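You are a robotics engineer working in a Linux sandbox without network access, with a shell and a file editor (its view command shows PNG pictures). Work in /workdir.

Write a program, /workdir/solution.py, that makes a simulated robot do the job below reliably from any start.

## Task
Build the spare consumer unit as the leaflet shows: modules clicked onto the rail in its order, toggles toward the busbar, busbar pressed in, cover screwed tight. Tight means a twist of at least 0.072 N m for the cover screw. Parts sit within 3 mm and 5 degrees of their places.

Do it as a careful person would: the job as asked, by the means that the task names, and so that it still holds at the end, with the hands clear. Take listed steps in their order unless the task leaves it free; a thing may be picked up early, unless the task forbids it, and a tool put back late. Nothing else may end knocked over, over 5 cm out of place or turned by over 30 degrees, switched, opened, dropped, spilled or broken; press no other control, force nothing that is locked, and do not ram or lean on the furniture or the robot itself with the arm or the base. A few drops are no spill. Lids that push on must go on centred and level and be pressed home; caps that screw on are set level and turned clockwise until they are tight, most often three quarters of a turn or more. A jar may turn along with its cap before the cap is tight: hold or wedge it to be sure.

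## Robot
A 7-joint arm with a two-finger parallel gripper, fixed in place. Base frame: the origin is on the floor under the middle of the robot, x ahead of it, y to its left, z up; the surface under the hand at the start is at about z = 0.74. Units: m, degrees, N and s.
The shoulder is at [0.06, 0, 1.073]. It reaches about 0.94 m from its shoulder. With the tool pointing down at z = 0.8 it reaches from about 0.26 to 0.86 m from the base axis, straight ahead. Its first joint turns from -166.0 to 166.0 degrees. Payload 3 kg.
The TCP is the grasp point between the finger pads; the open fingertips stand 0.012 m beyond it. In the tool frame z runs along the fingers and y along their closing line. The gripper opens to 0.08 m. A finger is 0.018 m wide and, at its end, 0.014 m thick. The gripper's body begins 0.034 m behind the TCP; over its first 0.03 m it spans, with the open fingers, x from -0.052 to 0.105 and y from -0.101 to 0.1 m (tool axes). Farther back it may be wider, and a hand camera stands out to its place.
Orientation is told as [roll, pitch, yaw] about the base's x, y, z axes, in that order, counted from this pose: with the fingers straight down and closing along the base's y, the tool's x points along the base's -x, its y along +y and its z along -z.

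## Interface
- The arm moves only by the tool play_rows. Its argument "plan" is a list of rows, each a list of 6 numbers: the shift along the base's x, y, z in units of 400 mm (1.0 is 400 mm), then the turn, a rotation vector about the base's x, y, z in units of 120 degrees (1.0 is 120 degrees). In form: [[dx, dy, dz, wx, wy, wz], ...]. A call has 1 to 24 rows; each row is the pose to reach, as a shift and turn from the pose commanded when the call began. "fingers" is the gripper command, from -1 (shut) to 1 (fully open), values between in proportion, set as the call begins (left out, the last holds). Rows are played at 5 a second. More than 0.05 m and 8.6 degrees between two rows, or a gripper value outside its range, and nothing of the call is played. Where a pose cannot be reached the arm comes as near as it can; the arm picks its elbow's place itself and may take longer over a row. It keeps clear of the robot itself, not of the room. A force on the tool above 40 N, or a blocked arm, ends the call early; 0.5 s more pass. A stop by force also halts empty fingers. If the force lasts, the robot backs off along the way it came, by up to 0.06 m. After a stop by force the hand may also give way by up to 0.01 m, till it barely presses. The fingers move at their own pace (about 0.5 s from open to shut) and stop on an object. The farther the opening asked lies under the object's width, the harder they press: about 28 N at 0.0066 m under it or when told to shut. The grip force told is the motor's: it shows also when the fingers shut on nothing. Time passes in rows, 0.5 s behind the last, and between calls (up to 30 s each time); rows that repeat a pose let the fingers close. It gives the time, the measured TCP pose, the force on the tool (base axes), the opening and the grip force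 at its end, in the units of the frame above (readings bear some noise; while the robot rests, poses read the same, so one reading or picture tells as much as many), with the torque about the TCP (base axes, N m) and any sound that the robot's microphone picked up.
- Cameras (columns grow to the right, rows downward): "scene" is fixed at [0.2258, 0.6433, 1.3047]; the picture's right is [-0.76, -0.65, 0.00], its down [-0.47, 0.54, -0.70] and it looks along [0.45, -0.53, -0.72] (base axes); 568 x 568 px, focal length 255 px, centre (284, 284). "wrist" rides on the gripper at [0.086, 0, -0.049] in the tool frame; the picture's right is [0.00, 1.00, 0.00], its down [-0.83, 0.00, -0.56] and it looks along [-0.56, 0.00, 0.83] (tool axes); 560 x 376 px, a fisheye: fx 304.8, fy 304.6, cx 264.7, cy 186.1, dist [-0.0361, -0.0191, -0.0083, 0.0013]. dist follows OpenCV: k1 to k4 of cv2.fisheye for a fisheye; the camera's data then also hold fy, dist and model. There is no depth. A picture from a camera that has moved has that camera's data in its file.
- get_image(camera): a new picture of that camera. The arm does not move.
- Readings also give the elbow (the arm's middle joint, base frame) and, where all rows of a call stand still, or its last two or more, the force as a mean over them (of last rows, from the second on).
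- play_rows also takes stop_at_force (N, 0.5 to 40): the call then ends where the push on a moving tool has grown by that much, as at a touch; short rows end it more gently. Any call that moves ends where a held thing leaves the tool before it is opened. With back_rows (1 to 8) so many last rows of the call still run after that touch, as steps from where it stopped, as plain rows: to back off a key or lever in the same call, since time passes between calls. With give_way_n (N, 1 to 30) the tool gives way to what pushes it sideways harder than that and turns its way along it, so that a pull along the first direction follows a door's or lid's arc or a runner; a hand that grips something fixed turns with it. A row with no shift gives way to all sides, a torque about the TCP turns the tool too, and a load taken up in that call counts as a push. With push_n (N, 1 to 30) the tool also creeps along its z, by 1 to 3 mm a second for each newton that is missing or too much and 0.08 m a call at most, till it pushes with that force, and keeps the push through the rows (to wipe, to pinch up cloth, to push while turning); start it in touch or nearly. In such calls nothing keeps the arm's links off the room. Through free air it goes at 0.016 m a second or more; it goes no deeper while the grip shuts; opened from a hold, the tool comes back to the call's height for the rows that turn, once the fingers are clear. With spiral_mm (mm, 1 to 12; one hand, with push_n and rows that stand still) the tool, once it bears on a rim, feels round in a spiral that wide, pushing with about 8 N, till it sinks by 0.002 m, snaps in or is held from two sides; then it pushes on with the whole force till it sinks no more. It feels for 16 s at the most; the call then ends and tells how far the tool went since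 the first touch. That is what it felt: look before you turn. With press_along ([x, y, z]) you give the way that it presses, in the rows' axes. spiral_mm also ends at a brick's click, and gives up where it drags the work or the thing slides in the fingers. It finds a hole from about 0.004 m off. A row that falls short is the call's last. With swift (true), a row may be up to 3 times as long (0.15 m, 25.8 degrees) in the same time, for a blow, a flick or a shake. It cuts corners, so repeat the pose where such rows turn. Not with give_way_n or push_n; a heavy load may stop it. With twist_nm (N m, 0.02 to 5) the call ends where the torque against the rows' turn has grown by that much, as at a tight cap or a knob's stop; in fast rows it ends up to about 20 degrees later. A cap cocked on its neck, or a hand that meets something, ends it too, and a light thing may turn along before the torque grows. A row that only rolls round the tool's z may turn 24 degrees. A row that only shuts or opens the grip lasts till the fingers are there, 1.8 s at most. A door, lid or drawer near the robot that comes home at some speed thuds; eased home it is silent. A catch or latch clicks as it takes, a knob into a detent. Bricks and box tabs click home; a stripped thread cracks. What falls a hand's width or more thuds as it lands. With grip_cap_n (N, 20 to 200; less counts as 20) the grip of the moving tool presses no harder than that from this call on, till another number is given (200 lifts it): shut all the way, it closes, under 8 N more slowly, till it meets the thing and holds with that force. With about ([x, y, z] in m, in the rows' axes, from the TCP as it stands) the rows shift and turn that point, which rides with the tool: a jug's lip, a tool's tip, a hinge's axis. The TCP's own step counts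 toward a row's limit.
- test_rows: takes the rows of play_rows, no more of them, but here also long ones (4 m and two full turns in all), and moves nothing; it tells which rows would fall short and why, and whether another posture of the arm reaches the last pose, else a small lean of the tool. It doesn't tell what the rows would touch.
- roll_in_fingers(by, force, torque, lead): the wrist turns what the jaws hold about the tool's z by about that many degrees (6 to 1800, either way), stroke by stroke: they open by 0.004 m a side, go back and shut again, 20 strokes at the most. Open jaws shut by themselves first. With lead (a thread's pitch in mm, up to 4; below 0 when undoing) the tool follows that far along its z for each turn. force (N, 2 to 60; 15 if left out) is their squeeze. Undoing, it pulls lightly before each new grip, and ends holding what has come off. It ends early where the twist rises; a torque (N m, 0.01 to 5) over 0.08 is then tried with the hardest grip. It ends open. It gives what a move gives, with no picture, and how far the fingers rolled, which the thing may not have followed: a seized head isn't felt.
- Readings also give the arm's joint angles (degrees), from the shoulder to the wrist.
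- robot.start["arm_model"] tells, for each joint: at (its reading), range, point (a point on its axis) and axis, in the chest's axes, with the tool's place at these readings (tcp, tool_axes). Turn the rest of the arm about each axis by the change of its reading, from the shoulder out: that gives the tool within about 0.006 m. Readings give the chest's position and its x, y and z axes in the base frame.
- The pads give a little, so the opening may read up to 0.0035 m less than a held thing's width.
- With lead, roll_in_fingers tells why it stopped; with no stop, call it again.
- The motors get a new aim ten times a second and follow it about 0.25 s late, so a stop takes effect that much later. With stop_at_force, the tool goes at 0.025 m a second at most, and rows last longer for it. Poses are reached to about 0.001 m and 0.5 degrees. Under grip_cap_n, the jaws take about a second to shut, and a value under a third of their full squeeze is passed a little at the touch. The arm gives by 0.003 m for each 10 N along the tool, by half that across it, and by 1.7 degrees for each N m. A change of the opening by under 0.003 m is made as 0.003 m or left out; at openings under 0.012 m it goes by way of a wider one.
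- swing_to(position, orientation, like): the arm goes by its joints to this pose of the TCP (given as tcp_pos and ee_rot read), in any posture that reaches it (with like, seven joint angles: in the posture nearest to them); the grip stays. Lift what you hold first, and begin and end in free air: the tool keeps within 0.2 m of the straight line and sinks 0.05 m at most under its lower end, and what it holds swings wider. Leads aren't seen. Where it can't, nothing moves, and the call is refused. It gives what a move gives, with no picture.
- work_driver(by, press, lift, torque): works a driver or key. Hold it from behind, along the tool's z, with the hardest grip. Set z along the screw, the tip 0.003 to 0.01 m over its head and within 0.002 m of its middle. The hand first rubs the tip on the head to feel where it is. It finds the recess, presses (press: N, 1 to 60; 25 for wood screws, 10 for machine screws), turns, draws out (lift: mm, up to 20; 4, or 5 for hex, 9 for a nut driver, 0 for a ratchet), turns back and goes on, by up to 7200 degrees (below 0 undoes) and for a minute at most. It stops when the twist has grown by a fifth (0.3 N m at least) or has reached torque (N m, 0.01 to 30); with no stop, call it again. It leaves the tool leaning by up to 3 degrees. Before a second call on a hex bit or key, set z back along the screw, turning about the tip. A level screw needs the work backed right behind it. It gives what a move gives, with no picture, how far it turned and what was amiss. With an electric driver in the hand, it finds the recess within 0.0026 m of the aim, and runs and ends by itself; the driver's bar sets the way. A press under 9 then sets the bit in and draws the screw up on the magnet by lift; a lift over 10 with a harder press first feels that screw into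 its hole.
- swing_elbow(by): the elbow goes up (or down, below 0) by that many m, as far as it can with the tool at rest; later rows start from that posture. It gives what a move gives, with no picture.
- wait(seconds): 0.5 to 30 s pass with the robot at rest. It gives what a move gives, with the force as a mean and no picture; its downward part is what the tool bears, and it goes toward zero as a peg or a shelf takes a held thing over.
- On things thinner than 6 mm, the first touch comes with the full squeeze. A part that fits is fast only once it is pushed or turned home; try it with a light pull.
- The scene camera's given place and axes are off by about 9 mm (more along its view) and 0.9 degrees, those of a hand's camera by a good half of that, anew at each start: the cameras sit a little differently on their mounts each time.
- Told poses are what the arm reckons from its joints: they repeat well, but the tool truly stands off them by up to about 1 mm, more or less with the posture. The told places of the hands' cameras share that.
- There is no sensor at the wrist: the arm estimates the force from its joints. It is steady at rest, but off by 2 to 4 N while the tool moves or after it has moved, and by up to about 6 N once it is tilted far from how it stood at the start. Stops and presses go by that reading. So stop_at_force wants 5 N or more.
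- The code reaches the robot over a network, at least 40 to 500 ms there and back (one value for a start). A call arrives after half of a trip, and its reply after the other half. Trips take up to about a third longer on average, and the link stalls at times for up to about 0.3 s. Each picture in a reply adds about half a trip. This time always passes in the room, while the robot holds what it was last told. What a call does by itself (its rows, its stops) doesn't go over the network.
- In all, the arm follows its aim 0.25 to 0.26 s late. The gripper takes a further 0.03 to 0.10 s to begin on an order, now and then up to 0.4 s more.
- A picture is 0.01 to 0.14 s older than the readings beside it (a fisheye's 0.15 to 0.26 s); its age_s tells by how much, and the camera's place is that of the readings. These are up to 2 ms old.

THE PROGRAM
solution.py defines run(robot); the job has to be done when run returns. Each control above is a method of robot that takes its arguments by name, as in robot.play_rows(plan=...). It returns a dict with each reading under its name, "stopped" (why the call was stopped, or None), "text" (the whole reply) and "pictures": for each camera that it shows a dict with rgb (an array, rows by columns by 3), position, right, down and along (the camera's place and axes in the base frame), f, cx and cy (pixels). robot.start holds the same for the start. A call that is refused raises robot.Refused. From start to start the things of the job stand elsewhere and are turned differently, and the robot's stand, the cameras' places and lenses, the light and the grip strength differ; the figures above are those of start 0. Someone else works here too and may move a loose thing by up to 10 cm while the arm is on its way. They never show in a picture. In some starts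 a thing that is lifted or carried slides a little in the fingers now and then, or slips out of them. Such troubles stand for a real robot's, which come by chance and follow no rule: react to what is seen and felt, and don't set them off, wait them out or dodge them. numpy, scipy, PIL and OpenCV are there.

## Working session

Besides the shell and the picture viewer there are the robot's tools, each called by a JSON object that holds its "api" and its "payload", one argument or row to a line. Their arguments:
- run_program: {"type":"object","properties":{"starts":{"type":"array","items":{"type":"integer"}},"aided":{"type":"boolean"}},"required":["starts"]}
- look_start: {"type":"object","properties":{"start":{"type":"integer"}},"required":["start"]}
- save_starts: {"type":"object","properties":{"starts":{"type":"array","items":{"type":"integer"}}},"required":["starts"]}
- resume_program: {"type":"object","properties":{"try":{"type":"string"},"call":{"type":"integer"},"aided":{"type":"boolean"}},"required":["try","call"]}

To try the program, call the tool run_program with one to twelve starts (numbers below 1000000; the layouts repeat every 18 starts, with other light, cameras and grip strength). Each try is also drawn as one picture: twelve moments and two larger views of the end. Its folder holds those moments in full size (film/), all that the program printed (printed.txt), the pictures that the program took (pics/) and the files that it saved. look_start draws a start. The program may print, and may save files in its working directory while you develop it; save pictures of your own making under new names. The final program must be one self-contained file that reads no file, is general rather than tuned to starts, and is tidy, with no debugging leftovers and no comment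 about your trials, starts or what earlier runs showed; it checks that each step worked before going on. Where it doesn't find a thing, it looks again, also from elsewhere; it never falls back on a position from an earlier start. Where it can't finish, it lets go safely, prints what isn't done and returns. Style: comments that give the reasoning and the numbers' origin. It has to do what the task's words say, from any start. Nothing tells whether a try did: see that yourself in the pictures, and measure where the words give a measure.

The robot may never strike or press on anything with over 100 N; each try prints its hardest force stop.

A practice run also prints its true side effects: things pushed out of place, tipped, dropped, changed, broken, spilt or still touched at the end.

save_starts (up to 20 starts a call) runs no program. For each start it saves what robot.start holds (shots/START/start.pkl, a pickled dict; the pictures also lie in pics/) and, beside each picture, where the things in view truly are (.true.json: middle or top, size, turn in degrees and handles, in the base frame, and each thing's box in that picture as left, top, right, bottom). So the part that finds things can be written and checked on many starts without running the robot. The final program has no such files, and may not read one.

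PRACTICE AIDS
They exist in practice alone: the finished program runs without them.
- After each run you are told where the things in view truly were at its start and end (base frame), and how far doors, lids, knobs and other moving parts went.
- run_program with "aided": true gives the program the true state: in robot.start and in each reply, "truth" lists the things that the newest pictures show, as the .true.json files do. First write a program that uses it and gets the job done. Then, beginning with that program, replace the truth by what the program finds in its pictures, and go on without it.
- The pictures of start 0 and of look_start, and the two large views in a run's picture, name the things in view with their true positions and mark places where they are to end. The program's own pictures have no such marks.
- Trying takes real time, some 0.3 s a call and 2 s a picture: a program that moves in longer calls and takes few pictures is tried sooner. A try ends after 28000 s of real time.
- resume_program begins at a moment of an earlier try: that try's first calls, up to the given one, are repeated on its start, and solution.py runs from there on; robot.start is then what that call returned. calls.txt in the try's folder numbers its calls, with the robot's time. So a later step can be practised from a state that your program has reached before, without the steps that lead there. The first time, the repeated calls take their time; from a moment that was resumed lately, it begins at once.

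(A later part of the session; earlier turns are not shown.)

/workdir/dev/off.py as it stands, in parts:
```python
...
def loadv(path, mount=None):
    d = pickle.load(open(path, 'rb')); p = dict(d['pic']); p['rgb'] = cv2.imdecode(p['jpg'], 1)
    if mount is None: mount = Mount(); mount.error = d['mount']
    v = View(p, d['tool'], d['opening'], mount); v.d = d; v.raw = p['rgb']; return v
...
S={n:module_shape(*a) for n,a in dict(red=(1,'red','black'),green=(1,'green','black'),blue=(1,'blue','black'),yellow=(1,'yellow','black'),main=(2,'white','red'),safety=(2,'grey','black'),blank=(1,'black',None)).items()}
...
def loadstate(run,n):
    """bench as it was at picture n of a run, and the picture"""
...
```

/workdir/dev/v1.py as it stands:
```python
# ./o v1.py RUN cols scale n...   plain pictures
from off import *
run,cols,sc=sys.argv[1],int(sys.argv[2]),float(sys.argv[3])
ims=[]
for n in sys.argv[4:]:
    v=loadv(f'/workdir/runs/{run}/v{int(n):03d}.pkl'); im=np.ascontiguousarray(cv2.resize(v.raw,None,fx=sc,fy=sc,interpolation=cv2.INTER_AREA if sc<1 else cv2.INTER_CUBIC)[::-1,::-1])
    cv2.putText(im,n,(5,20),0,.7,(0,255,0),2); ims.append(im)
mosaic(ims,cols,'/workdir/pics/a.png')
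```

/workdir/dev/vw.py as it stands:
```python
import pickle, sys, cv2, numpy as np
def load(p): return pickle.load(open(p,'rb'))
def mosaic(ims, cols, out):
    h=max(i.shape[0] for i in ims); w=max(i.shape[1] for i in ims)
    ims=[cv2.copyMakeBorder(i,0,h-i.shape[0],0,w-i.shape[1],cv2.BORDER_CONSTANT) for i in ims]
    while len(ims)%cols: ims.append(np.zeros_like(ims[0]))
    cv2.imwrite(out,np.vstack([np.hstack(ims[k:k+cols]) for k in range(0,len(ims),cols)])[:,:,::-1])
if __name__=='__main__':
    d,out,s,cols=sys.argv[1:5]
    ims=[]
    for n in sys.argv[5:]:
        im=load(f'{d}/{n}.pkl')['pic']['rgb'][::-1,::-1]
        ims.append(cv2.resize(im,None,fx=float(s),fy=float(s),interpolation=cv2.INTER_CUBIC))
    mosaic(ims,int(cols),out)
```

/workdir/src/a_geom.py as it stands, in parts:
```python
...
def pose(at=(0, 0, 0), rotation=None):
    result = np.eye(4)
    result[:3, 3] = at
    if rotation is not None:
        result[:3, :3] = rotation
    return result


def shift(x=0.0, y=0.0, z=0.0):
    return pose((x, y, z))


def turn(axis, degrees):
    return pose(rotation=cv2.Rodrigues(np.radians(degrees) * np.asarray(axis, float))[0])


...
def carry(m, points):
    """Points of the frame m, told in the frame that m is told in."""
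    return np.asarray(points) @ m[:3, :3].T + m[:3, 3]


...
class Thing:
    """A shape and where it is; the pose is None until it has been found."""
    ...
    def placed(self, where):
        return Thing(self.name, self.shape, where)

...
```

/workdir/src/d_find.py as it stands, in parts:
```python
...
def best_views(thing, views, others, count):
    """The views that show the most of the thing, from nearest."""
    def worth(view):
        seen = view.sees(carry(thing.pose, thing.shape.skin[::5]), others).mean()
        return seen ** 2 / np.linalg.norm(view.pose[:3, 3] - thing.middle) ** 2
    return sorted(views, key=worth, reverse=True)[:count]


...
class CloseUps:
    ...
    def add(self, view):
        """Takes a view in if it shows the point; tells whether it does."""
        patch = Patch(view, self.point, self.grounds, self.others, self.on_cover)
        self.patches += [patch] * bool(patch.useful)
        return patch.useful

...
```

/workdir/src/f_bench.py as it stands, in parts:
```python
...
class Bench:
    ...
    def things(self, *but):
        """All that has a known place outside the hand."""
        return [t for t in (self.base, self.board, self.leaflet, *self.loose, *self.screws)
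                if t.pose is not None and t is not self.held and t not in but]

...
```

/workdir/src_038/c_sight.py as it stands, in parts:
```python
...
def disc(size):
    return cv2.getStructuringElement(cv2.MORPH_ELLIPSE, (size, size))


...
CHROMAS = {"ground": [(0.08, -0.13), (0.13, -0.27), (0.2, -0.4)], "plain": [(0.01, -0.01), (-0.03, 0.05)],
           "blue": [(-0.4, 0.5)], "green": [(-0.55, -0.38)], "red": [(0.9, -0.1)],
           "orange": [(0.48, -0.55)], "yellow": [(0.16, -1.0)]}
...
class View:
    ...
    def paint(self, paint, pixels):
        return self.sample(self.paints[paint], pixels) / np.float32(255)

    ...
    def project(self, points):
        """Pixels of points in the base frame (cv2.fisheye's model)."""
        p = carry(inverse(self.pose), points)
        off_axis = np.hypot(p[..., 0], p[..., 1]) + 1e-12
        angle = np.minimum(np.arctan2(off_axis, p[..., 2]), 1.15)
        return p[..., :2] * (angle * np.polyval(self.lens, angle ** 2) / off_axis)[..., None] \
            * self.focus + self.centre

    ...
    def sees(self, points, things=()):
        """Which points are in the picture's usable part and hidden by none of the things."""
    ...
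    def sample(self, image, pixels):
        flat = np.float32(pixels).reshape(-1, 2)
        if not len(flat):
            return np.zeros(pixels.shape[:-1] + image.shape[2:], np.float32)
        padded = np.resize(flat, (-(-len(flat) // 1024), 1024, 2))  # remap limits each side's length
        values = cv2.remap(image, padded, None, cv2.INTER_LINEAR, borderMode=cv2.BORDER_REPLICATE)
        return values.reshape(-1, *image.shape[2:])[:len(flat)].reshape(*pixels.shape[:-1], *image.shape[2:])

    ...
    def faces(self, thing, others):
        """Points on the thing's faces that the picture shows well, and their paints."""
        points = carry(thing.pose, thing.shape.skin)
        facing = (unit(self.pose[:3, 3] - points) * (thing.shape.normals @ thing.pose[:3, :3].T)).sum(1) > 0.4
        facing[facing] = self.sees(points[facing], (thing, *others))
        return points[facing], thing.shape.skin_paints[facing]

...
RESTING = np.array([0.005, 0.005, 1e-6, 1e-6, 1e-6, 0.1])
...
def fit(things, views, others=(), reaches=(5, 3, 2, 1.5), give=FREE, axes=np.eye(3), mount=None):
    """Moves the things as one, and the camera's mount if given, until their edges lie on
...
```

View /workdir/pics/a.png

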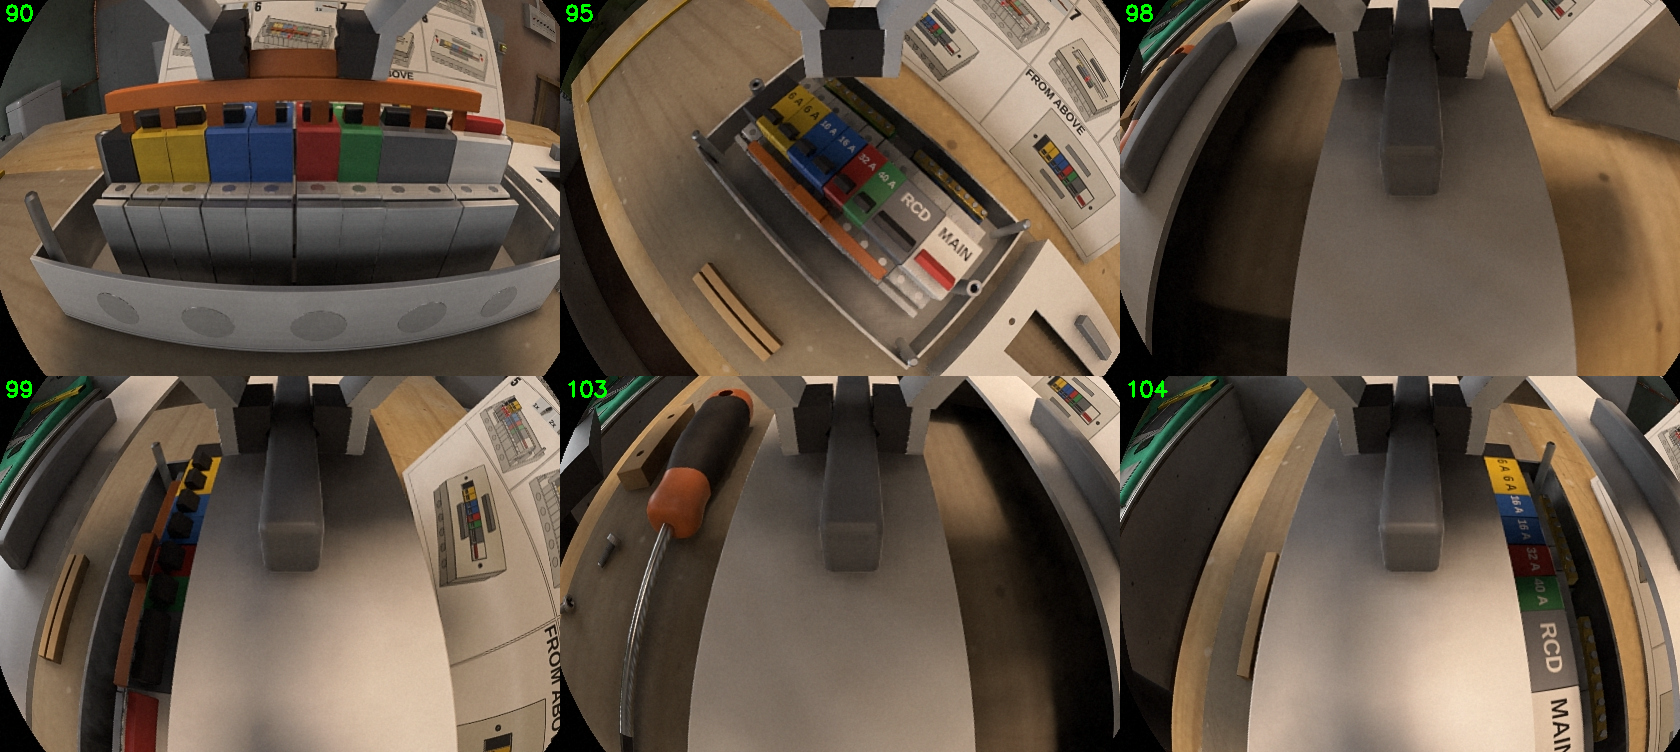

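```bash
cd /workdir && for f in runs/03[4-6]*/log.txt runs/040*/log.txt; do grep "TROUBLE" $f | sed 's/^\[\([0-9]*\)s v[0-9]*\] [a-z_]* TROUBLE/\1/' | uniq | cut -d' ' -f2- ; done | sed 's/(the readings.*//; s/row [0-9]*/row/; s/[a-z]* breaker\|[a-z]* switch\|blank module/module/; s/fell .* short/fell short/' | cut -c1-70 | sort | uniq -c | sort -rn | head -30; W=150 ./lg 040_start30 0 490 "sighting|  feel|lowered|inspect|align|press|heard|take True" | head -70
```

```text
     25 stopped in row: the held thing left the tool; the commanded pose is no
      9 the fingers missed the busbar
      9 the cover screw has moved
      7 there is no way to take the screwdriver
      6 there is no way to take the busbar
      6 the screw doesn't stand in its hole
      5 there is no way to take the module
      4 there is no way to take the cover screw
      4 the screw doesn't find its hole
      4 the module met something on its way to the rail
      4 the busbar's prongs don't find their slot
      3 the screwdriver has moved
      3 the fingers met something on their way to the cover screw
      3 the busbar can't be brought into a good grip
      3 stopped in row: the arm was blocked (forearm on something outside); th
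      2 the unit isn't where it was
      2 the fingers met something on their way to the busbar
      2 the arm fell short
      2 stopped in row: the force on the tool passed its limit at 40 N 
      1 the screwdriver is not in the fingers
      1 the module has moved
      1 the module doesn't click onto the rail
      1 the fingers missed the screwdriver
      1 the fingers missed the cover screw
      1 the driver doesn't find the screw's recess
      1 the cover doesn't go on
[79s v19] find cover 0.58 (10.0,-287.8,25.7) yaw-179.9
[79s v19] find screwdriver 0.32 (-115.3,-295.3,11.8) up[-0.0, 1.0, 0.05] yaw179.6
[79s v19] find green breaker 0.45 (-115.2,294.9,37.6) yaw0.0
[79s v19] find red breaker 0.4 (14.4,189.8,37.6) yaw-0.5
[79s v19] find blue breaker 0.53 (-115.0,194.9,37.7) yaw-0.4
[79s v19] find blue breaker 0.43 (-115.2,384.9,37.6) yaw0.6
[79s v19] find yellow breaker 0.41 (-115.1,244.8,37.6) yaw-0.3
[79s v19] find yellow breaker 0.23 (14.5,389.6,37.6) yaw0.4
[79s v19] find main switch 0.55 (14.5,259.8,37.6) yaw-0.2
[79s v19] find safety switch 0.56 (14.5,329.7,37.6) yaw0.2
[79s v19] find blank module 0.6 (-115.2,339.8,34.0) yaw0.1
[79s v19] find busbar 0.33 (-187.5,39.0,4.4) up[-1.0, 0.0, -0.04] yaw-110.9
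[112s v20]   screw 1 0.91 (-114.0,35.5,3.7) yaw-51.8
[117s v21]   screw 2 0.91 (-114.1,35.6,3.7) yaw-51.5
[123s v22]   screw 1 0.91 (-160.3,-286.6,3.7) yaw125.5
[128s v23]   screw 2 0.91 (-160.0,-286.6,3.7) yaw126.3
[134s v24]   measure red breaker 1 0.18 (15.1,190.0,37.6) yaw-0.0
[134s v24] gone ['red breaker']
[154s v29] find red breaker 0.56 (14.8,190.1,37.6) yaw0.2
[159s v30]   measure blue breaker 1 0.12 (-116.0,195.1,37.7) yaw-0.3
[159s v30] gone ['blue breaker']
[180s v35] gone ['yellow breaker']
[180s v35] find blue breaker 0.51 (-115.3,195.0,37.6) yaw0.2
[180s v35] tumbled blue breaker 0.51 (-115.3,195.0,37.6) yaw0.2
[180s v35] find yellow breaker 0.11 (15.0,390.4,37.6) yaw-178.9
[180s v35] tumbled yellow breaker 0.13 (-39.1,347.2,66.6) up[-0.99, 0.12, 0.05] yaw105.0
[180s v35] find yellow breaker 0.11 (15.0,390.4,37.6) yaw-178.9
[180s v35] tumbled yellow breaker 0.13 (-39.1,347.2,66.6) up[-0.99, 0.12, 0.05] yaw105.0
[213s v36] move main switch (14.8,259.9,37.7) yaw-0.0 (14.8,261.9,58.4) y90 p-0 -> (-0.0,-81.0,44.1) yaw-0.0 (-0.0,-79.0,64.9) y90 p-0 w45 cost 0.1 FI
[219s v37]   measure main switch 2 0.54 (14.9,260.0,37.6) yaw0.0
[219s v37]   measure main switch 2 0.05 (14.9,260.0,37.6) yaw-180.0
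[260s v39] DONE mount_module main switch catches 1
[264s v40]   measure red breaker 1 0.21 (15.3,189.9,37.6) yaw-0.3
[264s v40] move safety switch (14.9,330.0,37.6) yaw0.5 (15.0,320.3,61.3) y-89 p35 -> (-130.0,140.0,37.6) yaw-0.0 (-130.0,130.3,61.3) y-90 p35 w45 cost
[272s v40]     test (15.0,320.3,111.3) y-89 p35 would fall short: row 2, 3, 4, 5, 6, 7 (row 2: the arm is stretched; short by 0.005 m and 8.0 degrees;
[272s v40]     test (15.0,320.3,111.3) y-89 p35 would fall short: row 2, 3, 4, 5, 6, 7 (row 2: the arm is stretched; short by 0.004 m and 8.0 degrees;
[272s v40]     test (15.0,320.3,111.3) y-89 p35 would fall short: row 2, 3, 4, 5, 6, 7 (row 2: the arm is stretched; short by 0.004 m and 8.0 degrees;
[272s v40]     test (15.0,320.3,111.3) y-89 p35 would fall short: row 2, 3, 4, 5, 6, 7, 8 (row 2: the arm is stretched; short by 0.005 m and 12.0 degr
[272s v40]     test (15.0,320.3,111.3) y-89 p35 would fall short: row 2, 3, 4, 5, 6, 7, 8 (row 2: the arm is stretched; short by 0.006 m and 17.0 degr
[272s v40]     test (15.0,320.3,111.3) y-89 p35 would fall short: row 1, 2, 3, 4, 5, 6, 7, 8 (row 1: the arm is stretched; short by 0.031 m and 0.0 de
[272s v40]     test (15.0,320.3,111.3) y-89 p35 would fall short: row 1, 2, 3, 4, 5, 6, 7, 8, 9 (row 1: the arm is stretched; short by 0.107 m and 0.0
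[272s v40]     test (15.0,320.3,111.3) y-89 p35 would fall short: row 3, 4, 5, 6, 14 (row 3: the arm is stretched; short by 0.007 m and 19.0 degrees; 
[272s v40]     test (15.0,320.3,111.3) y-89 p35 would fall short: row 3, 4, 5, 6, 14 (row 3: the arm is stretched; short by 0.006 m and 19.0 degrees; 
[272s v40]     test (15.0,320.3,111.3) y-89 p35 would fall short: row 3, 4, 5, 6, 14 (row 3: the arm is stretched; short by 0.006 m and 19.0 degrees; 
[272s v40]     test (15.0,320.3,111.3) y-89 p35 would fall short: row 2, 3, 4, 5, 6, 7, 14 (row 2: the arm is stretched; short by 0.002 m and 6.0 degr
[272s v40]     test (15.0,320.3,111.3) y-89 p35 would fall short: row 2, 3, 4, 5, 6, 7, 14 (row 2: the arm is stretched; short by 0.005 m and 13.0 deg
[272s v40]     test (15.0,320.3,111.3) y-89 p35 would fall short: row 1, 2, 3, 4, 5, 6, 7, 8, 14 (row 1: the arm is stretched; short by 0.031 m and 0.
[272s v40]     test (15.0,320.3,111.3) y-89 p35 would fall short: row 1, 2, 3, 4, 5, 6, 7, 8, 9, 14 (row 1: the arm is stretched; short by 0.107 m and
[286s v41]   measure safety switch 2 0.61 (14.7,330.0,37.6) yaw0.2
[286s v41]   measure safety switch 2 0.27 (14.8,330.0,37.6) yaw-179.8
[318s v44]   measure red breaker 1 0.17 (14.5,189.8,37.6) yaw0.8
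[318s v44]   measure busbar 1 0.05 (-187.5,39.0,4.2) up[-1.0, 0.0, -0.0] yaw-111.0
[318s v44] gone ['red breaker', 'busbar']
[338s v49] gone ['busbar']
[338s v49] find red breaker 0.55 (14.9,190.2,37.6) yaw0.1
[338s v49] tumbled red breaker 0.55 (15.0,190.2,37.3) up[0.01, 0.0, 1.0] yaw0.1
[338s v49] find yellow breaker 0.0 none
[338s v49] tumbled yellow breaker 0.05 (42.7,77.3,76.0) up[-0.11, 0.3, -0.95] yaw65.9
[338s v49] find busbar 0.0 (-111.8,248.9,4.2) up[-1.0, 0.0, 0.0] yaw90.3
[338s v49] tumbled busbar 0.19 (-172.4,50.4,25.8) up[0.09, -0.16, 0.98] yaw159.2
[338s v49] find yellow breaker 0.0 none
[338s v49] tumbled yellow breaker 0.05 (42.7,77.3,76.0) up[-0.11, 0.3, -0.95] yaw65.9
[338s v49] find busbar 0.0 (-111.8,248.9,4.2) up[-1.0, 0.0, 0.0] yaw90.3
[338s v49] tumbled busbar 0.19 (-172.4,50.4,25.8) up[0.09, -0.16, 0.98] yaw159.2
[371s v50] move safety switch (-130.6,140.1,37.6) yaw-0.1 (-130.6,142.1,58.4) y90 p0 -> (0.1,-44.6,44.1) yaw-0.0 (0.1,-42.6,64.9) y90 p-0 w45 cost 0.0
[376s v51]   measure safety switch 2 0.59 (-130.5,140.2,37.6) yaw0.1
[376s v51]   measure safety switch 2 0.24 (-130.5,140.2,37.6) yaw-179.8
[415s v53] DONE mount_module safety switch catches 2
[419s v54]   measure red breaker 1 0.15 (14.0,190.1,37.6) yaw-0.5
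[419s v54]   measure blue breaker 1 0.15 (-115.3,195.0,37.6) yaw-0.3
```

```bash
cd /workdir && cat src/c_sight.py; ./o v1.py 040_start30 3 1 12 13 14 73 77 80
```

```text
# ---------------------------------------------------------------------------- pictures

def disc(size):
    return cv2.getStructuringElement(cv2.MORPH_ELLIPSE, (size, size))


def hand_shape(opening):
    """The fingers and the hand's body as the camera sees them, a little oversize (tool frame)."""
    half = opening / MM / 2
    return [(-10.5, 10.5, s * (half - 1), s * (half + 15), -8, 10.5) for s in BOTH] \
        + [(-12, 12, s * (half + 5), s * (half + 30), -40, -6) for s in BOTH] \
        + [(-34, 34, -104, 104, -104, -34)]


class Boxes(Shape):
    """Bare boxes (mm) that only hide things or stand in the way."""

    def __init__(self, boxes):
        self.boxes = self.hulls = np.sort(np.reshape(boxes, (-1, 3, 2)), 2) * MM
        self.cylinders = np.zeros((0, 5))
        self.low, self.high = self.hulls[:, :, 0].min(0), self.hulls[:, :, 1].max(0)
        self.middle = (self.low + self.high) / 2
        self.radius = np.linalg.norm(self.high - self.middle)


# The paints' log(red / green) and log(blue / green) once the picture is balanced on white.
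CHROMAS = {"ground": [(0.08, -0.13), (0.13, -0.27), (0.2, -0.4)], "plain": [(0.01, -0.01), (-0.03, 0.05)],
           "blue": [(-0.4, 0.5)], "green": [(-0.55, -0.38)], "red": [(0.9, -0.1)],
           "orange": [(0.48, -0.55)], "yellow": [(0.16, -1.0)]}


def paint_maps(rgb, white):
    """For each paint, how likely each pixel is to show it. Shade changes brightness by a
    factor of two, so that counts only for telling white, grey and black apart."""
    log = np.log((rgb + 4) / np.float32(white + 4))
    u, v, bright = log[..., 0] - log[..., 1], log[..., 2] - log[..., 1], log.max(2)
    maps = {}
    for paint, centres in CHROMAS.items():
        spreads = [0.045 + 0.2 * max(0, float(np.hypot(*c)) - 0.2) for c in centres]
        maps[paint] = sum(np.exp(-0.5 * ((u - a) ** 2 + (v - b) ** 2) / s ** 2) / s ** 2
                          for (a, b), s in zip(centres, spreads))
    total = sum(maps.values()) + 0.01
    maps = {paint: like / total for paint, like in maps.items()}

    def above(level):
        return np.clip((bright - level) / 0.4 + 0.5, 0, 1)

    plain = maps["steel"] = maps.pop("plain")
    maps["white"] = plain * above(-1.0)
    maps["grey"] = plain * above(-1.6) * (1 - above(0.0))
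    maps["black"] = np.maximum(plain * (1 - above(-0.7)), 1 - above(-1.3))
    return maps


class Mount:
    """What is learnt of the hand camera: how it truly sits, as a correction to its told
    place (camera frame), and how it renders white."""

    def __init__(self):
        self.error, self.white = np.zeros(6), None

    @property
    def pose(self):
        return nudged(np.eye(4), self.error, np.zeros(3))


class View:
    """One picture of the hand camera, with all that is needed to measure in it."""

    def __init__(self, picture, tool, opening, mount):
        axes = np.transpose([picture[k] for k in ("right", "down", "along")])
        self.told = pose(picture["position"], Rotation.from_matrix(axes).as_matrix())
        self.mount, self.tool = mount, tool
        self.hand = Thing("hand", Boxes(hand_shape(opening)), tool)
        self.focus = np.array([picture["f"], picture["fy"]])
        self.centre = np.array([picture["cx"], picture["cy"]])
        self.lens = np.r_[np.array(picture["dist"])[::-1], 1.0]
        self.rgb = cv2.GaussianBlur(np.float32(picture["rgb"]), (0, 0), 0.7)
        # In 64ths of a grey level for each pixel; small types keep many views light.
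        self.slopes = [np.int16(8 * cv2.Sobel(self.rgb, cv2.CV_32F, *d)) for d in ((1, 0), (0, 1))]

    @property
    def pose(self):
        return self.told @ self.mount.pose

    def paints(self):
        white = self.mount.white
        if white is None:  # the unit, its cover or the leaflet is then the brightest thing
            pixels = self.rgb[self.rgb.max(2) < 248]
            white = np.median(pixels[pixels[:, 2] >= np.percentile(pixels[:, 2], 96)], 0)
        return {paint: np.uint8(255 * like) for paint, like in paint_maps(self.rgb, white).items()}

    def paint(self, paint, pixels):
        return self.sample(self.paints[paint], pixels) / np.float32(255)

    def tone(self, on_white):
        """A measure in which steel is some 0.2 lower than the ground that it lies on: on the
        warm wood the ratio of red to blue, on white the brightness."""
        log = np.log(self.rgb + 4)
        return 0.5 * log[..., 1] if on_white else log[..., 0] - log[..., 2]

    def distances(self, paint):
        """For each pixel, how many pixels away the paint shows."""
        return cv2.distanceTransform(np.uint8(self.paints[paint] < 100), cv2.DIST_L2, 5)

    def project(self, points):
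        """Pixels of points in the base frame (cv2.fisheye's model)."""
        p = carry(inverse(self.pose), points)
        off_axis = np.hypot(p[..., 0], p[..., 1]) + 1e-12
        angle = np.minimum(np.arctan2(off_axis, p[..., 2]), 1.15)
        return p[..., :2] * (angle * np.polyval(self.lens, angle ** 2) / off_axis)[..., None] \
            * self.focus + self.centre

    def rays(self, pixels):
        flat = (np.asarray(pixels) - self.centre) / self.focus
        bent = np.linalg.norm(flat, axis=-1, keepdims=True)
        angle = bent
        for _ in range(6):
            angle = np.minimum(bent / np.polyval(self.lens, angle ** 2), 1.15)
        return np.concatenate([unit(flat) * np.sin(angle), np.cos(angle)], -1) @ self.pose[:3, :3].T

    def on_level(self, pixels, height):
        eye, rays = self.pose[:3, 3], self.rays(pixels)
        return eye + rays * ((height - eye[2]) / np.minimum(rays[..., 2:], -0.05))

    def sees(self, points, things=()):
        """Which points are in the picture's usable part and hidden by none of the things."""
        camera = self.pose
        eye = camera[:3, 3]
        ranges = np.linalg.norm(points - eye, axis=1)
        rays = (points - eye) / ranges[:, None]
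        pixels = self.project(points)
        # The lens's image circle ends a little beyond 52 degrees off its axis.
        seen = (rays @ camera[:3, 2] > 0.615) & (pixels > 3).all(1) \
            & (pixels < np.array(self.rgb.shape[1::-1]) - 4).all(1)
        for thing in (self.hand, *things):
            toward = thing.middle - eye
            along = np.clip(rays @ toward, 0, ranges)
            near = seen & (np.linalg.norm(rays * along[:, None] - toward, axis=1) < thing.shape.radius)
            if near.any():
                seen[near] = thing.depth(eye, rays[near]) > ranges[near] - 0.4 * MM
        return seen

    def sample(self, image, pixels):
        flat = np.float32(pixels).reshape(-1, 2)
        if not len(flat):
            return np.zeros(pixels.shape[:-1] + image.shape[2:], np.float32)
        padded = np.resize(flat, (-(-len(flat) // 1024), 1024, 2))  # remap limits each side's length
        values = cv2.remap(image, padded, None, cv2.INTER_LINEAR, borderMode=cv2.BORDER_REPLICATE)
        return values.reshape(-1, *image.shape[2:])[:len(flat)].reshape(*pixels.shape[:-1], *image.shape[2:])

    def outline(self, thing, others):
        """The thing's edge points that this picture shows: points, pixels and pixel normals."""
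        points, tangents = thing.shape.outline(carry(inverse(thing.pose), self.pose[:3, 3]))
        points, tangents = carry(thing.pose, points), tangents @ thing.pose[:3, :3].T
        seen = self.sees(points, (thing, *others))
        points, pixels = points[seen], self.project(points[seen])
        along = unit(self.project(points + 0.1 * MM * tangents[seen]) - pixels)
        return points, pixels, along[:, ::-1] * (1, -1)

    def faces(self, thing, others):
        """Points on the thing's faces that the picture shows well, and their paints."""
        points = carry(thing.pose, thing.shape.skin)
        facing = (unit(self.pose[:3, 3] - points) * (thing.shape.normals @ thing.pose[:3, :3].T)).sum(1) > 0.4
        facing[facing] = self.sees(points[facing], (thing, *others))
        return points[facing], thing.shape.skin_paints[facing]

    def contrast(self, pixels, normals):
        """The colour's slope across each normal; zero where the slope runs another way."""
        gx, gy = (self.sample(slope, pixels) / np.float32(64) for slope in self.slopes)
        nx, ny = normals[..., :1], normals[..., 1:]
        across = np.sqrt(((gx * nx + gy * ny) ** 2).mean(-1))
        along = np.sqrt(((gy * nx - gx * ny) ** 2).mean(-1))
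        return np.where(along < 0.7 * across, across, 0)

    def fresh_edges(self, things):
        """The edges that none of the things accounts for, each as the cosine and sine of twice
        its normal's angle. In that form, crossing edges and grain cancel when they are blurred."""
        gx, gy = (slope / np.float32(64) for slope in self.slopes)
        doubled = np.stack([(gx * gx - gy * gy).mean(2), (2 * gx * gy).mean(2)], 2)
        strength = np.clip((np.sqrt(np.linalg.norm(doubled, axis=2)) - 1) / 4, 0, 1)
        for thing in things:
            _, pixels, normals = self.outline(thing, [t for t in things if t is not thing])
            along = 3 * normals[:, ::-1] * (1, -1)
            cv2.polylines(strength, np.int32(np.stack([pixels - along, pixels + along], 1) + 0.5), False, 0, 3)
        return unit(doubled) * strength[..., None]

    def nearest_edges(self, pixels, normals, reach):
        """For each point, the pixels along its normal to the likeliest edge, and a weight."""
        offsets = np.arange(-reach - 0.7, reach + 0.71, 0.7)
        profile = self.contrast(pixels[:, None] + offsets[:, None] * normals[:, None], normals[:, None])
        left, peak, right = profile[:, :-2], profile[:, 1:-1], profile[:, 2:]
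        # The pictures' grain makes slopes of up to about 1.5 grey levels a pixel.
        merit = np.sqrt(peak) * np.exp(-1.5 * (offsets[1:-1] / reach) ** 2) \
            * ((peak >= left) & (peak > right) & (peak > 1.5))
        best = (np.arange(len(pixels)), merit.argmax(1))
        a, b, c = left[best], peak[best], right[best]
        fraction = np.where(a * c > 0, 0.5 * (a - c) / np.minimum(a - 2 * b + c, -1e-6), 0)
        return offsets[1:-1][best[1]] + 0.7 * fraction, np.minimum(b / 8, 1) * (merit[best] > 0)


# How far a fit may move a thing at a time: x, y, z, then the turns about them (radians).
FREE = np.array([0.005, 0.005, 0.005, 0.1, 0.1, 0.1])
LEVEL = np.array([0.005, 0.005, 0.005, 1e-6, 1e-6, 0.1])
RESTING = np.array([0.005, 0.005, 1e-6, 1e-6, 1e-6, 0.1])
# The hand camera is off its told place by about 5 mm and half a degree.
MOUNT_SPREAD = np.array([0.005] * 3 + [0.01] * 3)


def fit(things, views, others=(), reaches=(5, 3, 2, 1.5), give=FREE, axes=np.eye(3), mount=None):
    """Moves the things as one, and the camera's mount if given, until their edges lie on
    those of the pictures; reaches are the pixels within which each round seeks an edge, and
    give is told along the axes. Gives the share of the edges in sight that were found."""
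    for reach in reaches:
        pivot = things[0].middle
        rows, misses, weights = [np.zeros((0, 12))], [np.zeros(0)], [np.zeros(0)]
        for view, thing in itertools.product(views, things):
            points, pixels, normals = view.outline(thing, [t for t in (*things, *others) if t is not thing])
            if len(points) < 3:
                continue
            miss, weight = view.nearest_edges(pixels, normals, reach)
            slope = np.stack([((view.project(points + 1e-5 * e) - pixels) * normals).sum(1) / 1e-5
                              for e in np.eye(3)], 1)
            camera = view.pose
            rows.append(np.hstack([slope @ axes, np.cross(points - pivot, slope) @ axes, -slope @ camera[:3, :3],
                                   -np.cross(points - camera[:3, 3], slope) @ camera[:3, :3]]))
            misses.append(miss)
            weights.append(weight)
        rows, misses, weights = np.vstack(rows), np.concatenate(misses), np.concatenate(weights)
        if np.count_nonzero(weights) < 10:
            return 0.0
        prior = np.r_[give, MOUNT_SPREAD if mount else np.full(6, 1e-9)] ** -2.0
        pull = prior * np.r_[np.zeros(6), mount.error if mount else np.zeros(6)]
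        step = np.zeros(12)
        for k in range(8):  # Cauchy weights, narrowing from the reach to 0.4 pixels
            w = weights / (1 + ((misses - rows @ step) / max(0.4, reach / (1 + k))) ** 2)
            step = np.linalg.solve(rows.T @ (rows * w[:, None]) + np.diag(prior), rows.T @ (w * misses) - pull)
        for thing in things:
            thing.pose = nudged(thing.pose, np.r_[axes @ step[:3], axes @ step[3:6]], pivot)
        if mount:
            mount.error = mount.error + step[6:]
    return float(np.mean((weights > 0) & (np.abs(misses - rows @ step) < 0.8)))


def slide(thing, views, others, shifts):
    """Shifts the thing by whichever of the shifts lays its edges on the most contrast."""
    merit = np.zeros(len(shifts))
    for view in views:
        points, _, normals = view.outline(thing, others)
        if len(points):
            every = 1 + len(points) // 300
            pixels = view.project(points[::every] + shifts[:, None])
            merit += np.minimum(view.contrast(pixels, normals[::every]), 8).sum(1) * every
    thing.pose = pose(shifts[merit.argmax()]) @ thing.pose


def grid(reach, step, a=X, b=Y):
    line = np.arange(-round(reach / step), round(reach / step) + 1) * step
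    return (line[:, None, None] * a + line[:, None] * b).reshape(-1, 3)
```

View /workdir/pics/a.png

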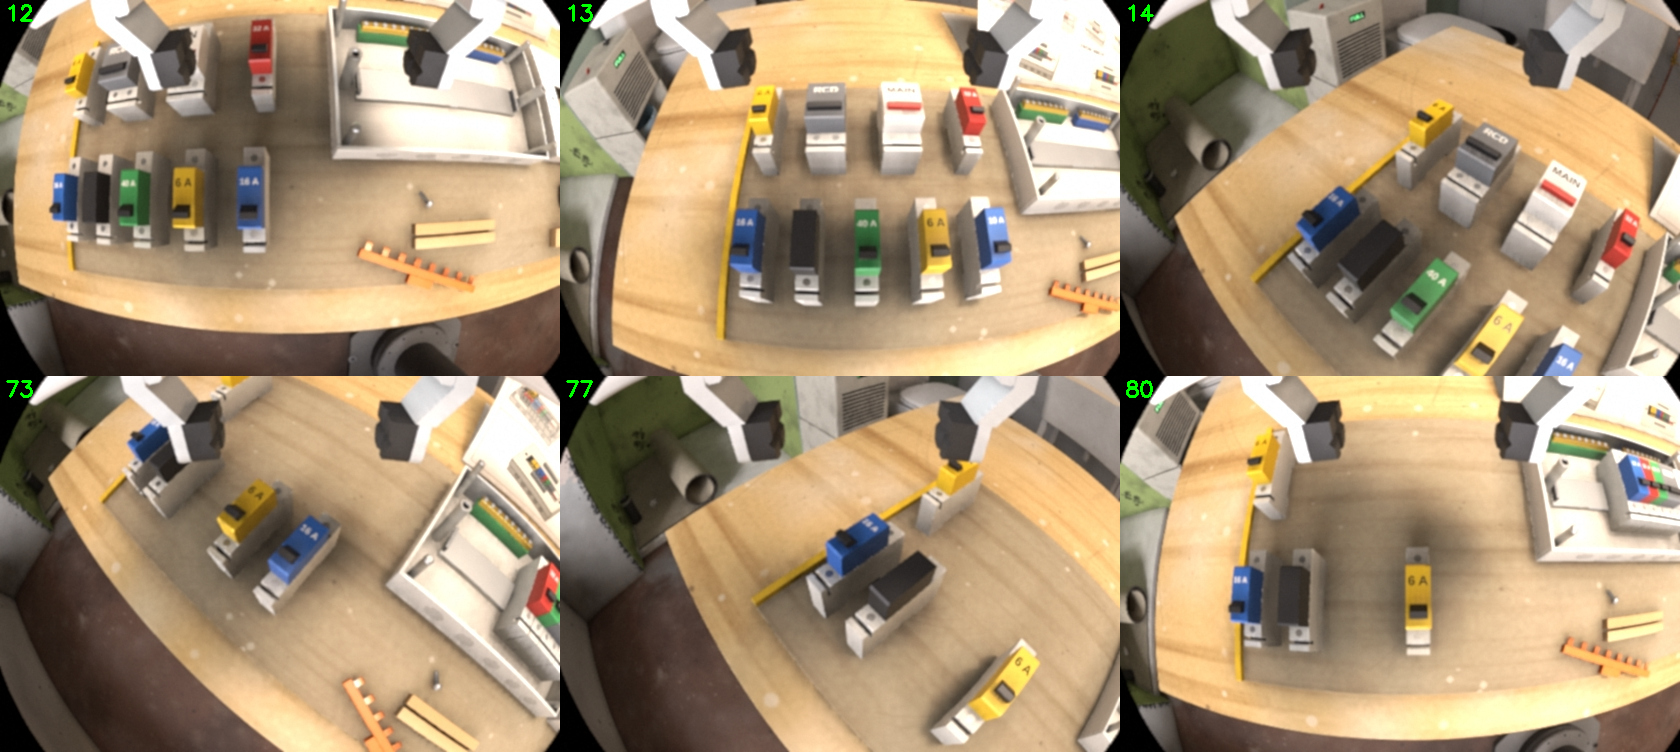

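```bash
cd /workdir && cat dev/off.py; cat > dev/c1.py <<'E'
from off import *
import sys
for run,n,names in [('040_start30',24,['red breaker','blue breaker','yellow breaker']),('040_start30',30,['blue breaker','busbar']),('040_start30',44,['red breaker','busbar']),('040_start30',77,['yellow breaker']),('040_start30',80,['yellow breaker','busbar'])]:
    b,v=loadstate(run,n)
    if n>30:
        b0,_=loadstate(run,24)
        for p,q in zip(b.loose,b0.loose):
            if p.pose is None: p.pose=q.pose
    print(run,n,'white',b.mount.white.round())
    for p in b.loose:
        if p.name in names and p.pose is not None:
            pts,paints=v.faces(p,b.things(p))
            if not len(pts): continue
            t=p.placed(p.pose); sh=fit([t],[v],b.things(p),(6,4,3,2,1.5),RESTING)
            pts,paints=v.faces(t,b.things(p))
            print('  ',p.name,'share',round(sh,2),{str(k):(round(float(v.paint(k,v.project(pts[paints==k])).mean()),2),int((paints==k).sum()),np.median(v.sample(v.rgb,v.project(pts[paints==k])),0).round().astype(int).tolist()) for k in set(paints)&set(v.paints)})
E
export OMP_NUM_THREADS=1; ./o c1.py; grep -n "least_merit" src/*.py | head -4
```

```text
"""offline access to the library and to saved views"""
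import glob, pickle, sys, time
exec(''.join(open(f).read() for f in sorted(glob.glob('/workdir/src/[a-z]_*.py'))))
from vw import mosaic
def loadv(path, mount=None):
    d = pickle.load(open(path, 'rb')); p = dict(d['pic']); p['rgb'] = cv2.imdecode(p['jpg'], 1)
    if mount is None: mount = Mount(); mount.error = d['mount']
    v = View(p, d['tool'], d['opening'], mount); v.d = d; v.raw = p['rgb']; return v
def draw(v, things, sc=1.5, others=(), crop=None, color=(255,0,255)):
    im = cv2.resize(v.raw, None, fx=sc, fy=sc, interpolation=cv2.INTER_CUBIC); U=[]
    for t in things:
        if t.pose is None: continue
        uv = v.outline(t, [o for o in (*others,*things) if o is not t and o.pose is not None])[1]; U.append(uv)
        for u in (uv+.5)*sc-.5: cv2.circle(im,(int(u[0]*16),int(u[1]*16)),9,color,-1,cv2.LINE_AA,4)
    if crop and U and len(U:=np.vstack(U)):
        a=np.maximum(U.min(0)-crop,0)*sc; b=(U.max(0)+crop)*sc; im=im[int(a[1]):int(b[1]),int(a[0]):int(b[0])]
    return np.ascontiguousarray(im[::-1, ::-1])

def loadrun(k, first=-17, last=None):
    fs = sorted(glob.glob(f'/workdir/data/{k}/v*.pkl'))
    d = pickle.load(open(fs[-1], 'rb')); m = Mount(); m.error = d['mount']
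    return [loadv(f, m) for f in fs[first:last]], d['base']

def setwhite(views, B):
    base = Thing('base', BASE, B); w = []
    for v in views:
        px, pa = v.faces(base, ()); w.append(v.sample(v.rgb, v.project(px[pa == 'white'])))
    w = np.vstack(w); w = w[w.max(1) < 248]
    views[0].mount.white = np.median(w / w[:, 1:2], 0) * np.percentile(w[:, 1], 80)
def tell(t, B):
    if t.pose is None: return 'none'
    l = inverse(B) @ t.pose; m = carry(l, t.shape.middle) * 1000
    return f"({m[0]:.1f},{m[1]:.1f},{m[2]:.1f}) up{np.round(l[2,:3],2).tolist()} yaw{bearing(l[:3,0] if abs(l[2,0])<.7 else l[:3,1]):.0f}"

S={n:module_shape(*a) for n,a in dict(red=(1,'red','black'),green=(1,'green','black'),blue=(1,'blue','black'),yellow=(1,'yellow','black'),main=(2,'white','red'),safety=(2,'grey','black'),blank=(1,'black',None)).items()}
S.update(cover=COVER,driver=DRIVER,busbar=BUSBAR,base=BASE,board=BOARD,leaflet=LEAFLET,screw=SCREW)
def loadworld(k):
    views,B=loadrun(k,-17,None); th,e,w=pickle.load(open(f'/workdir/data/things{k}.pkl','rb'))
    views[0].mount.error=e; views[0].mount.white=w
    return views,[Thing(n,S[n],p) for n,p in th],th[0][1]
def joints(k): return Joints(pickle.load(open(f'/workdir/shots/{k}/start.pkl','rb')))
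def tellmove(m,B,shape):
    if m is None: return None
    def one(p):
        t=inverse(B)@p@m.grip.tool
        return f"{tell(Thing('',shape,p),B)} tool yaw {wrap(tool_yaw(t)):.0f} pitch {np.degrees(np.arcsin(t[2,0])):.0f}"
    return f"{one(m.start)} -> {one(m.goal)} w{m.grip.width*1000:.0f} {'FINAL' if m.final else ''}"

class FakeArm:
    def __init__(s,k=0):
        s.robot=type('R',(),{})(); s.robot.start=pickle.load(open(f'/workdir/shots/{k}/start.pkl','rb'))
        s.joints=Joints(s.robot.start); s.pose=s.aim=read_pose(s.robot.start); s.opening=.08; s.reply=s.robot.start
def loadstate(run,n):
    """bench as it was at picture n of a run, and the picture"""
    k=int(run.split('start')[1])%18
    d=pickle.load(open(f'/workdir/runs/{run}/v{n:03d}.pkl','rb'))
    b=Bench(FakeArm(k)); b.mount.error=d['mount']; b.mount.white=d['white']; b.base.pose=d['base']; b.board.pose=d.get('board',d['base']); b.leaflet.pose=d['leaflet']
    for t,(nm,p,m) in zip(b.loose+b.screws,d['things']): t.pose,t.mounted=p,m
    b.in_hand=d['in_hand']; b.arm.pose=b.arm.aim=d['tool']; b.arm.opening=d['opening']
    if d['held'] is not None: b.held=(b.loose+b.screws)[d['held']]
    return b,loadv(f'/workdir/runs/{run}/v{n:03d}.pkl',b.mount)
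040_start30 24 white [216. 196. 174.]
   red breaker share 0.84 {'black': (0.0, 3, [161, 144, 132]), 'red': (0.96, 40, [250, 110, 95]), 'white': (1.0, 20, [254, 254, 240])}
   blue breaker share 0.88 {'white': (1.0, 20, [249, 229, 208]), 'blue': (0.92, 14, [131, 160, 219])}
   blue breaker share 0.69 {'black': (0.75, 4, [58, 53, 50]), 'white': (0.69, 101, [86, 79, 71]), 'blue': (0.96, 93, [35, 53, 81])}
   yellow breaker share 0.68 {'black': (0.73, 3, [85, 79, 76]), 'yellow': (0.9, 38, [208, 163, 56]), 'white': (0.9, 29, [135, 122, 108])}
   yellow breaker share 0.56 {'black': (0.95, 1, [43, 30, 12]), 'yellow': (0.93, 75, [132, 97, 21]), 'white': (0.69, 137, [95, 84, 74])}
040_start30 30 white [216. 196. 174.]
   blue breaker share 0.55 {'black': (0.0, 2, [121, 116, 118]), 'white': (1.0, 22, [237, 216, 195]), 'blue': (0.91, 33, [113, 147, 210])}
   blue breaker share 0.58 {'black': (0.7, 4, [62, 55, 51]), 'white': (0.79, 97, [95, 86, 78]), 'blue': (0.94, 93, [37, 56, 82])}
040_start30 44 white [216. 196. 174.]
   red breaker share 0.63 {'black': (0.02, 6, [113, 63, 56]), 'red': (0.88, 55, [238, 87, 72]), 'white': (0.98, 59, [170, 158, 148])}
   busbar share 0.82 {'orange': (0.05, 107, [254, 186, 115])}
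040_start30 77 white [216. 196. 174.]
   yellow breaker share 0.8 {'black': (0.0, 6, [133, 112, 84]), 'yellow': (0.82, 38, [254, 229, 98]), 'white': (0.95, 22, [254, 251, 231])}
   yellow breaker share 0.65 {'black': (0.16, 2, [65, 51, 32]), 'yellow': (0.98, 32, [238, 189, 52]), 'white': (0.87, 61, [181, 167, 147])}
040_start30 80 white [216. 196. 174.]
   yellow breaker share 0.71 {'black': (0.85, 3, [85, 77, 71]), 'yellow': (0.86, 42, [191, 149, 46]), 'white': (0.87, 36, [157, 142, 125])}
   yellow breaker share 0.66 {'black': (0.0, 7, [107, 86, 50]), 'yellow': (0.87, 113, [225, 168, 51]), 'white': (0.86, 147, [176, 155, 131])}
   busbar share 0.77 {'orange': (0.12, 118, [254, 194, 101])}
src/e_plan.py:182:        self.least_merit = 0.65 if shape is SCREW else 0.2
src/f_bench.py:252:                if merit > missing[0].least_merit:
src/f_bench.py:274:            there = merit > part.least_merit
src/f_bench.py:289:                if merit > part.least_merit:
```

```bash
cd /workdir && cp -r src src_040 && cat > dev/c2.py <<'E'
from off import *
import sys,os
def maps2(rgb, white):
    log = np.log((rgb + 4) / np.float32(white + 4))
    u, v, bright = log[..., 0] - log[..., 1], log[..., 2] - log[..., 1], log.max(2)
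    maps = {}
    clipped = rgb[..., 0] > 248
    for paint, centres in CHROMAS.items():
        spreads = [0.045 + 0.2 * max(0, float(np.hypot(*c)) - 0.2) for c in centres]
        uu = [np.where(clipped, np.maximum(u - a, 0), u - a) if paint in ('orange',) else u - a for a, b in centres]
        maps[paint] = sum(np.exp(-0.5 * (du ** 2 + (v - b) ** 2) / s ** 2) / s ** 2 for du,(a, b), s in zip(uu,centres, spreads))
    total = sum(maps.values()) + 0.01
    maps = {paint: like / total for paint, like in maps.items()}
    def above(level): return np.clip((bright - level) / 0.4 + 0.5, 0, 1)
    plain = maps["steel"] = maps.pop("plain")
    maps["white"] = plain * above(-1.0)
    maps["grey"] = plain * above(-1.6) * (1 - above(0.0))
    hollow = cv2.morphologyEx(bright, cv2.MORPH_BLACKHAT, disc(15))
    maps["black"] = np.maximum.reduce([plain * (1 - above(-0.7)), 1 - above(-1.3), np.clip((hollow - 0.25) / 0.4, 0, 1)])
    return maps
def cm(thing, views, others, key, prior):
    found = {}
    for view in views:
        points, paints = view.faces(thing, others)
        for paint in set(paints) & set(view.paints):
            found.setdefault(paint, []).extend(view.sample(getattr(view,key)[paint], view.project(points[paints == paint]))/255)
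    means = [(np.sum(v)+0.5*prior)/(len(v)+prior) for v in found.values()]
    return float(np.exp(np.log(np.add(means, 0.01)).mean())) if means else 0.0
runs=sorted(glob.glob('/workdir/runs/040*')+glob.glob('/workdir/runs/036*')+glob.glob('/workdir/runs/034*')+glob.glob('/workdir/runs/039*'))
R=collections.defaultdict(list)
for r in runs:
    run=r.split('/')[-1]
    if not os.path.exists(r+'/v021.pkl'): continue
    b,_=loadstate(run,21)
    views=[loadv(f'{r}/v{n:03d}.pkl',b.mount) for n in range(9,20)]
    for v in views: v.p2={k:np.uint8(255*x) for k,x in maps2(v.rgb,b.mount.white).items()}
    row=[]
    for p in b.loose:
        if p.pose is None: continue
        o=b.things(p); vs=best_views(p,views,o,5)
        hyps={'true':p}
        if p in b.modules[:8]: hyps['flip']=p.placed(p.pose@turn(Z,180))
        if p in b.modules[2:8]: hyps['blank']=Thing('',S['blank'],p.pose@shift(z=0))
        for h,t in hyps.items():
            kind=('module' if p in b.modules[:8] else p.name)+' '+h
            R[kind+' 5'].append([cm(t,vs,o,k,pr) for k,pr in (('paints',0),('p2',0),('p2',1))])
            for v in vs[:2]:
                if v.sees(carry(t.pose,t.shape.skin[::3]),o).mean()>.7: R[kind+' 1'].append([cm(t,[v],o,k,pr) for k,pr in (('paints',0),('p2',0),('p2',1))])
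for k in sorted(R):
    a=np.array(R[k]); print(f'{k:22s}',len(a),' | '.join(' '.join(f'{x:.2f}' for x in np.percentile(a[:,j],[0,3,50,97,100])) for j in range(3)))
E
export OMP_NUM_THREADS=1; time ./o c2.py
```

```text
blank module true 1    48 0.55 0.66 0.97 1.01 1.01 | 0.59 0.75 0.97 1.01 1.01 | 0.61 0.75 0.96 0.99 1.00
blank module true 5    24 0.64 0.64 0.74 0.93 0.94 | 0.64 0.65 0.74 0.97 0.98 | 0.64 0.65 0.74 0.97 0.98
busbar true 1          48 0.06 0.28 0.92 0.98 0.99 | 0.11 0.31 0.92 0.98 0.99 | 0.11 0.32 0.91 0.98 0.98
busbar true 5          24 0.48 0.54 0.86 0.96 0.96 | 0.57 0.61 0.86 0.96 0.96 | 0.57 0.61 0.86 0.96 0.96
cover true 1           48 0.77 0.83 0.96 1.00 1.01 | 0.77 0.83 0.96 1.00 1.01 | 0.77 0.83 0.96 1.00 1.00
cover true 5           24 0.80 0.86 0.96 0.99 0.99 | 0.80 0.86 0.96 0.99 0.99 | 0.80 0.86 0.96 0.99 0.99
module blank 1         288 0.14 0.20 0.31 0.37 0.39 | 0.20 0.25 0.32 0.38 0.43 | 0.20 0.26 0.33 0.39 0.43
module blank 5         144 0.15 0.19 0.26 0.33 0.35 | 0.23 0.24 0.29 0.36 0.38 | 0.23 0.25 0.30 0.36 0.38
module flip 1          384 0.07 0.09 0.19 0.81 1.01 | 0.07 0.09 0.20 0.82 1.01 | 0.19 0.20 0.44 0.81 0.98
module flip 5          192 0.09 0.09 0.20 0.76 0.96 | 0.09 0.09 0.27 0.77 0.96 | 0.13 0.13 0.33 0.77 0.96
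module true 1          384 0.21 0.54 0.89 1.00 1.01 | 0.52 0.70 0.91 1.00 1.01 | 0.51 0.68 0.87 0.98 0.99
module true 5          192 0.43 0.63 0.82 0.97 0.99 | 0.68 0.72 0.86 0.97 0.99 | 0.68 0.71 0.86 0.96 0.98
screwdriver true 1     48 0.58 0.60 0.73 0.85 0.86 | 0.59 0.60 0.73 0.85 0.86 | 0.59 0.60 0.73 0.85 0.86
screwdriver true 5     24 0.59 0.59 0.73 0.79 0.80 | 0.59 0.60 0.73 0.79 0.80 | 0.59 0.60 0.73 0.79 0.80
real	0m37.555s
user	0m36.978s
sys	0m0.255s
```

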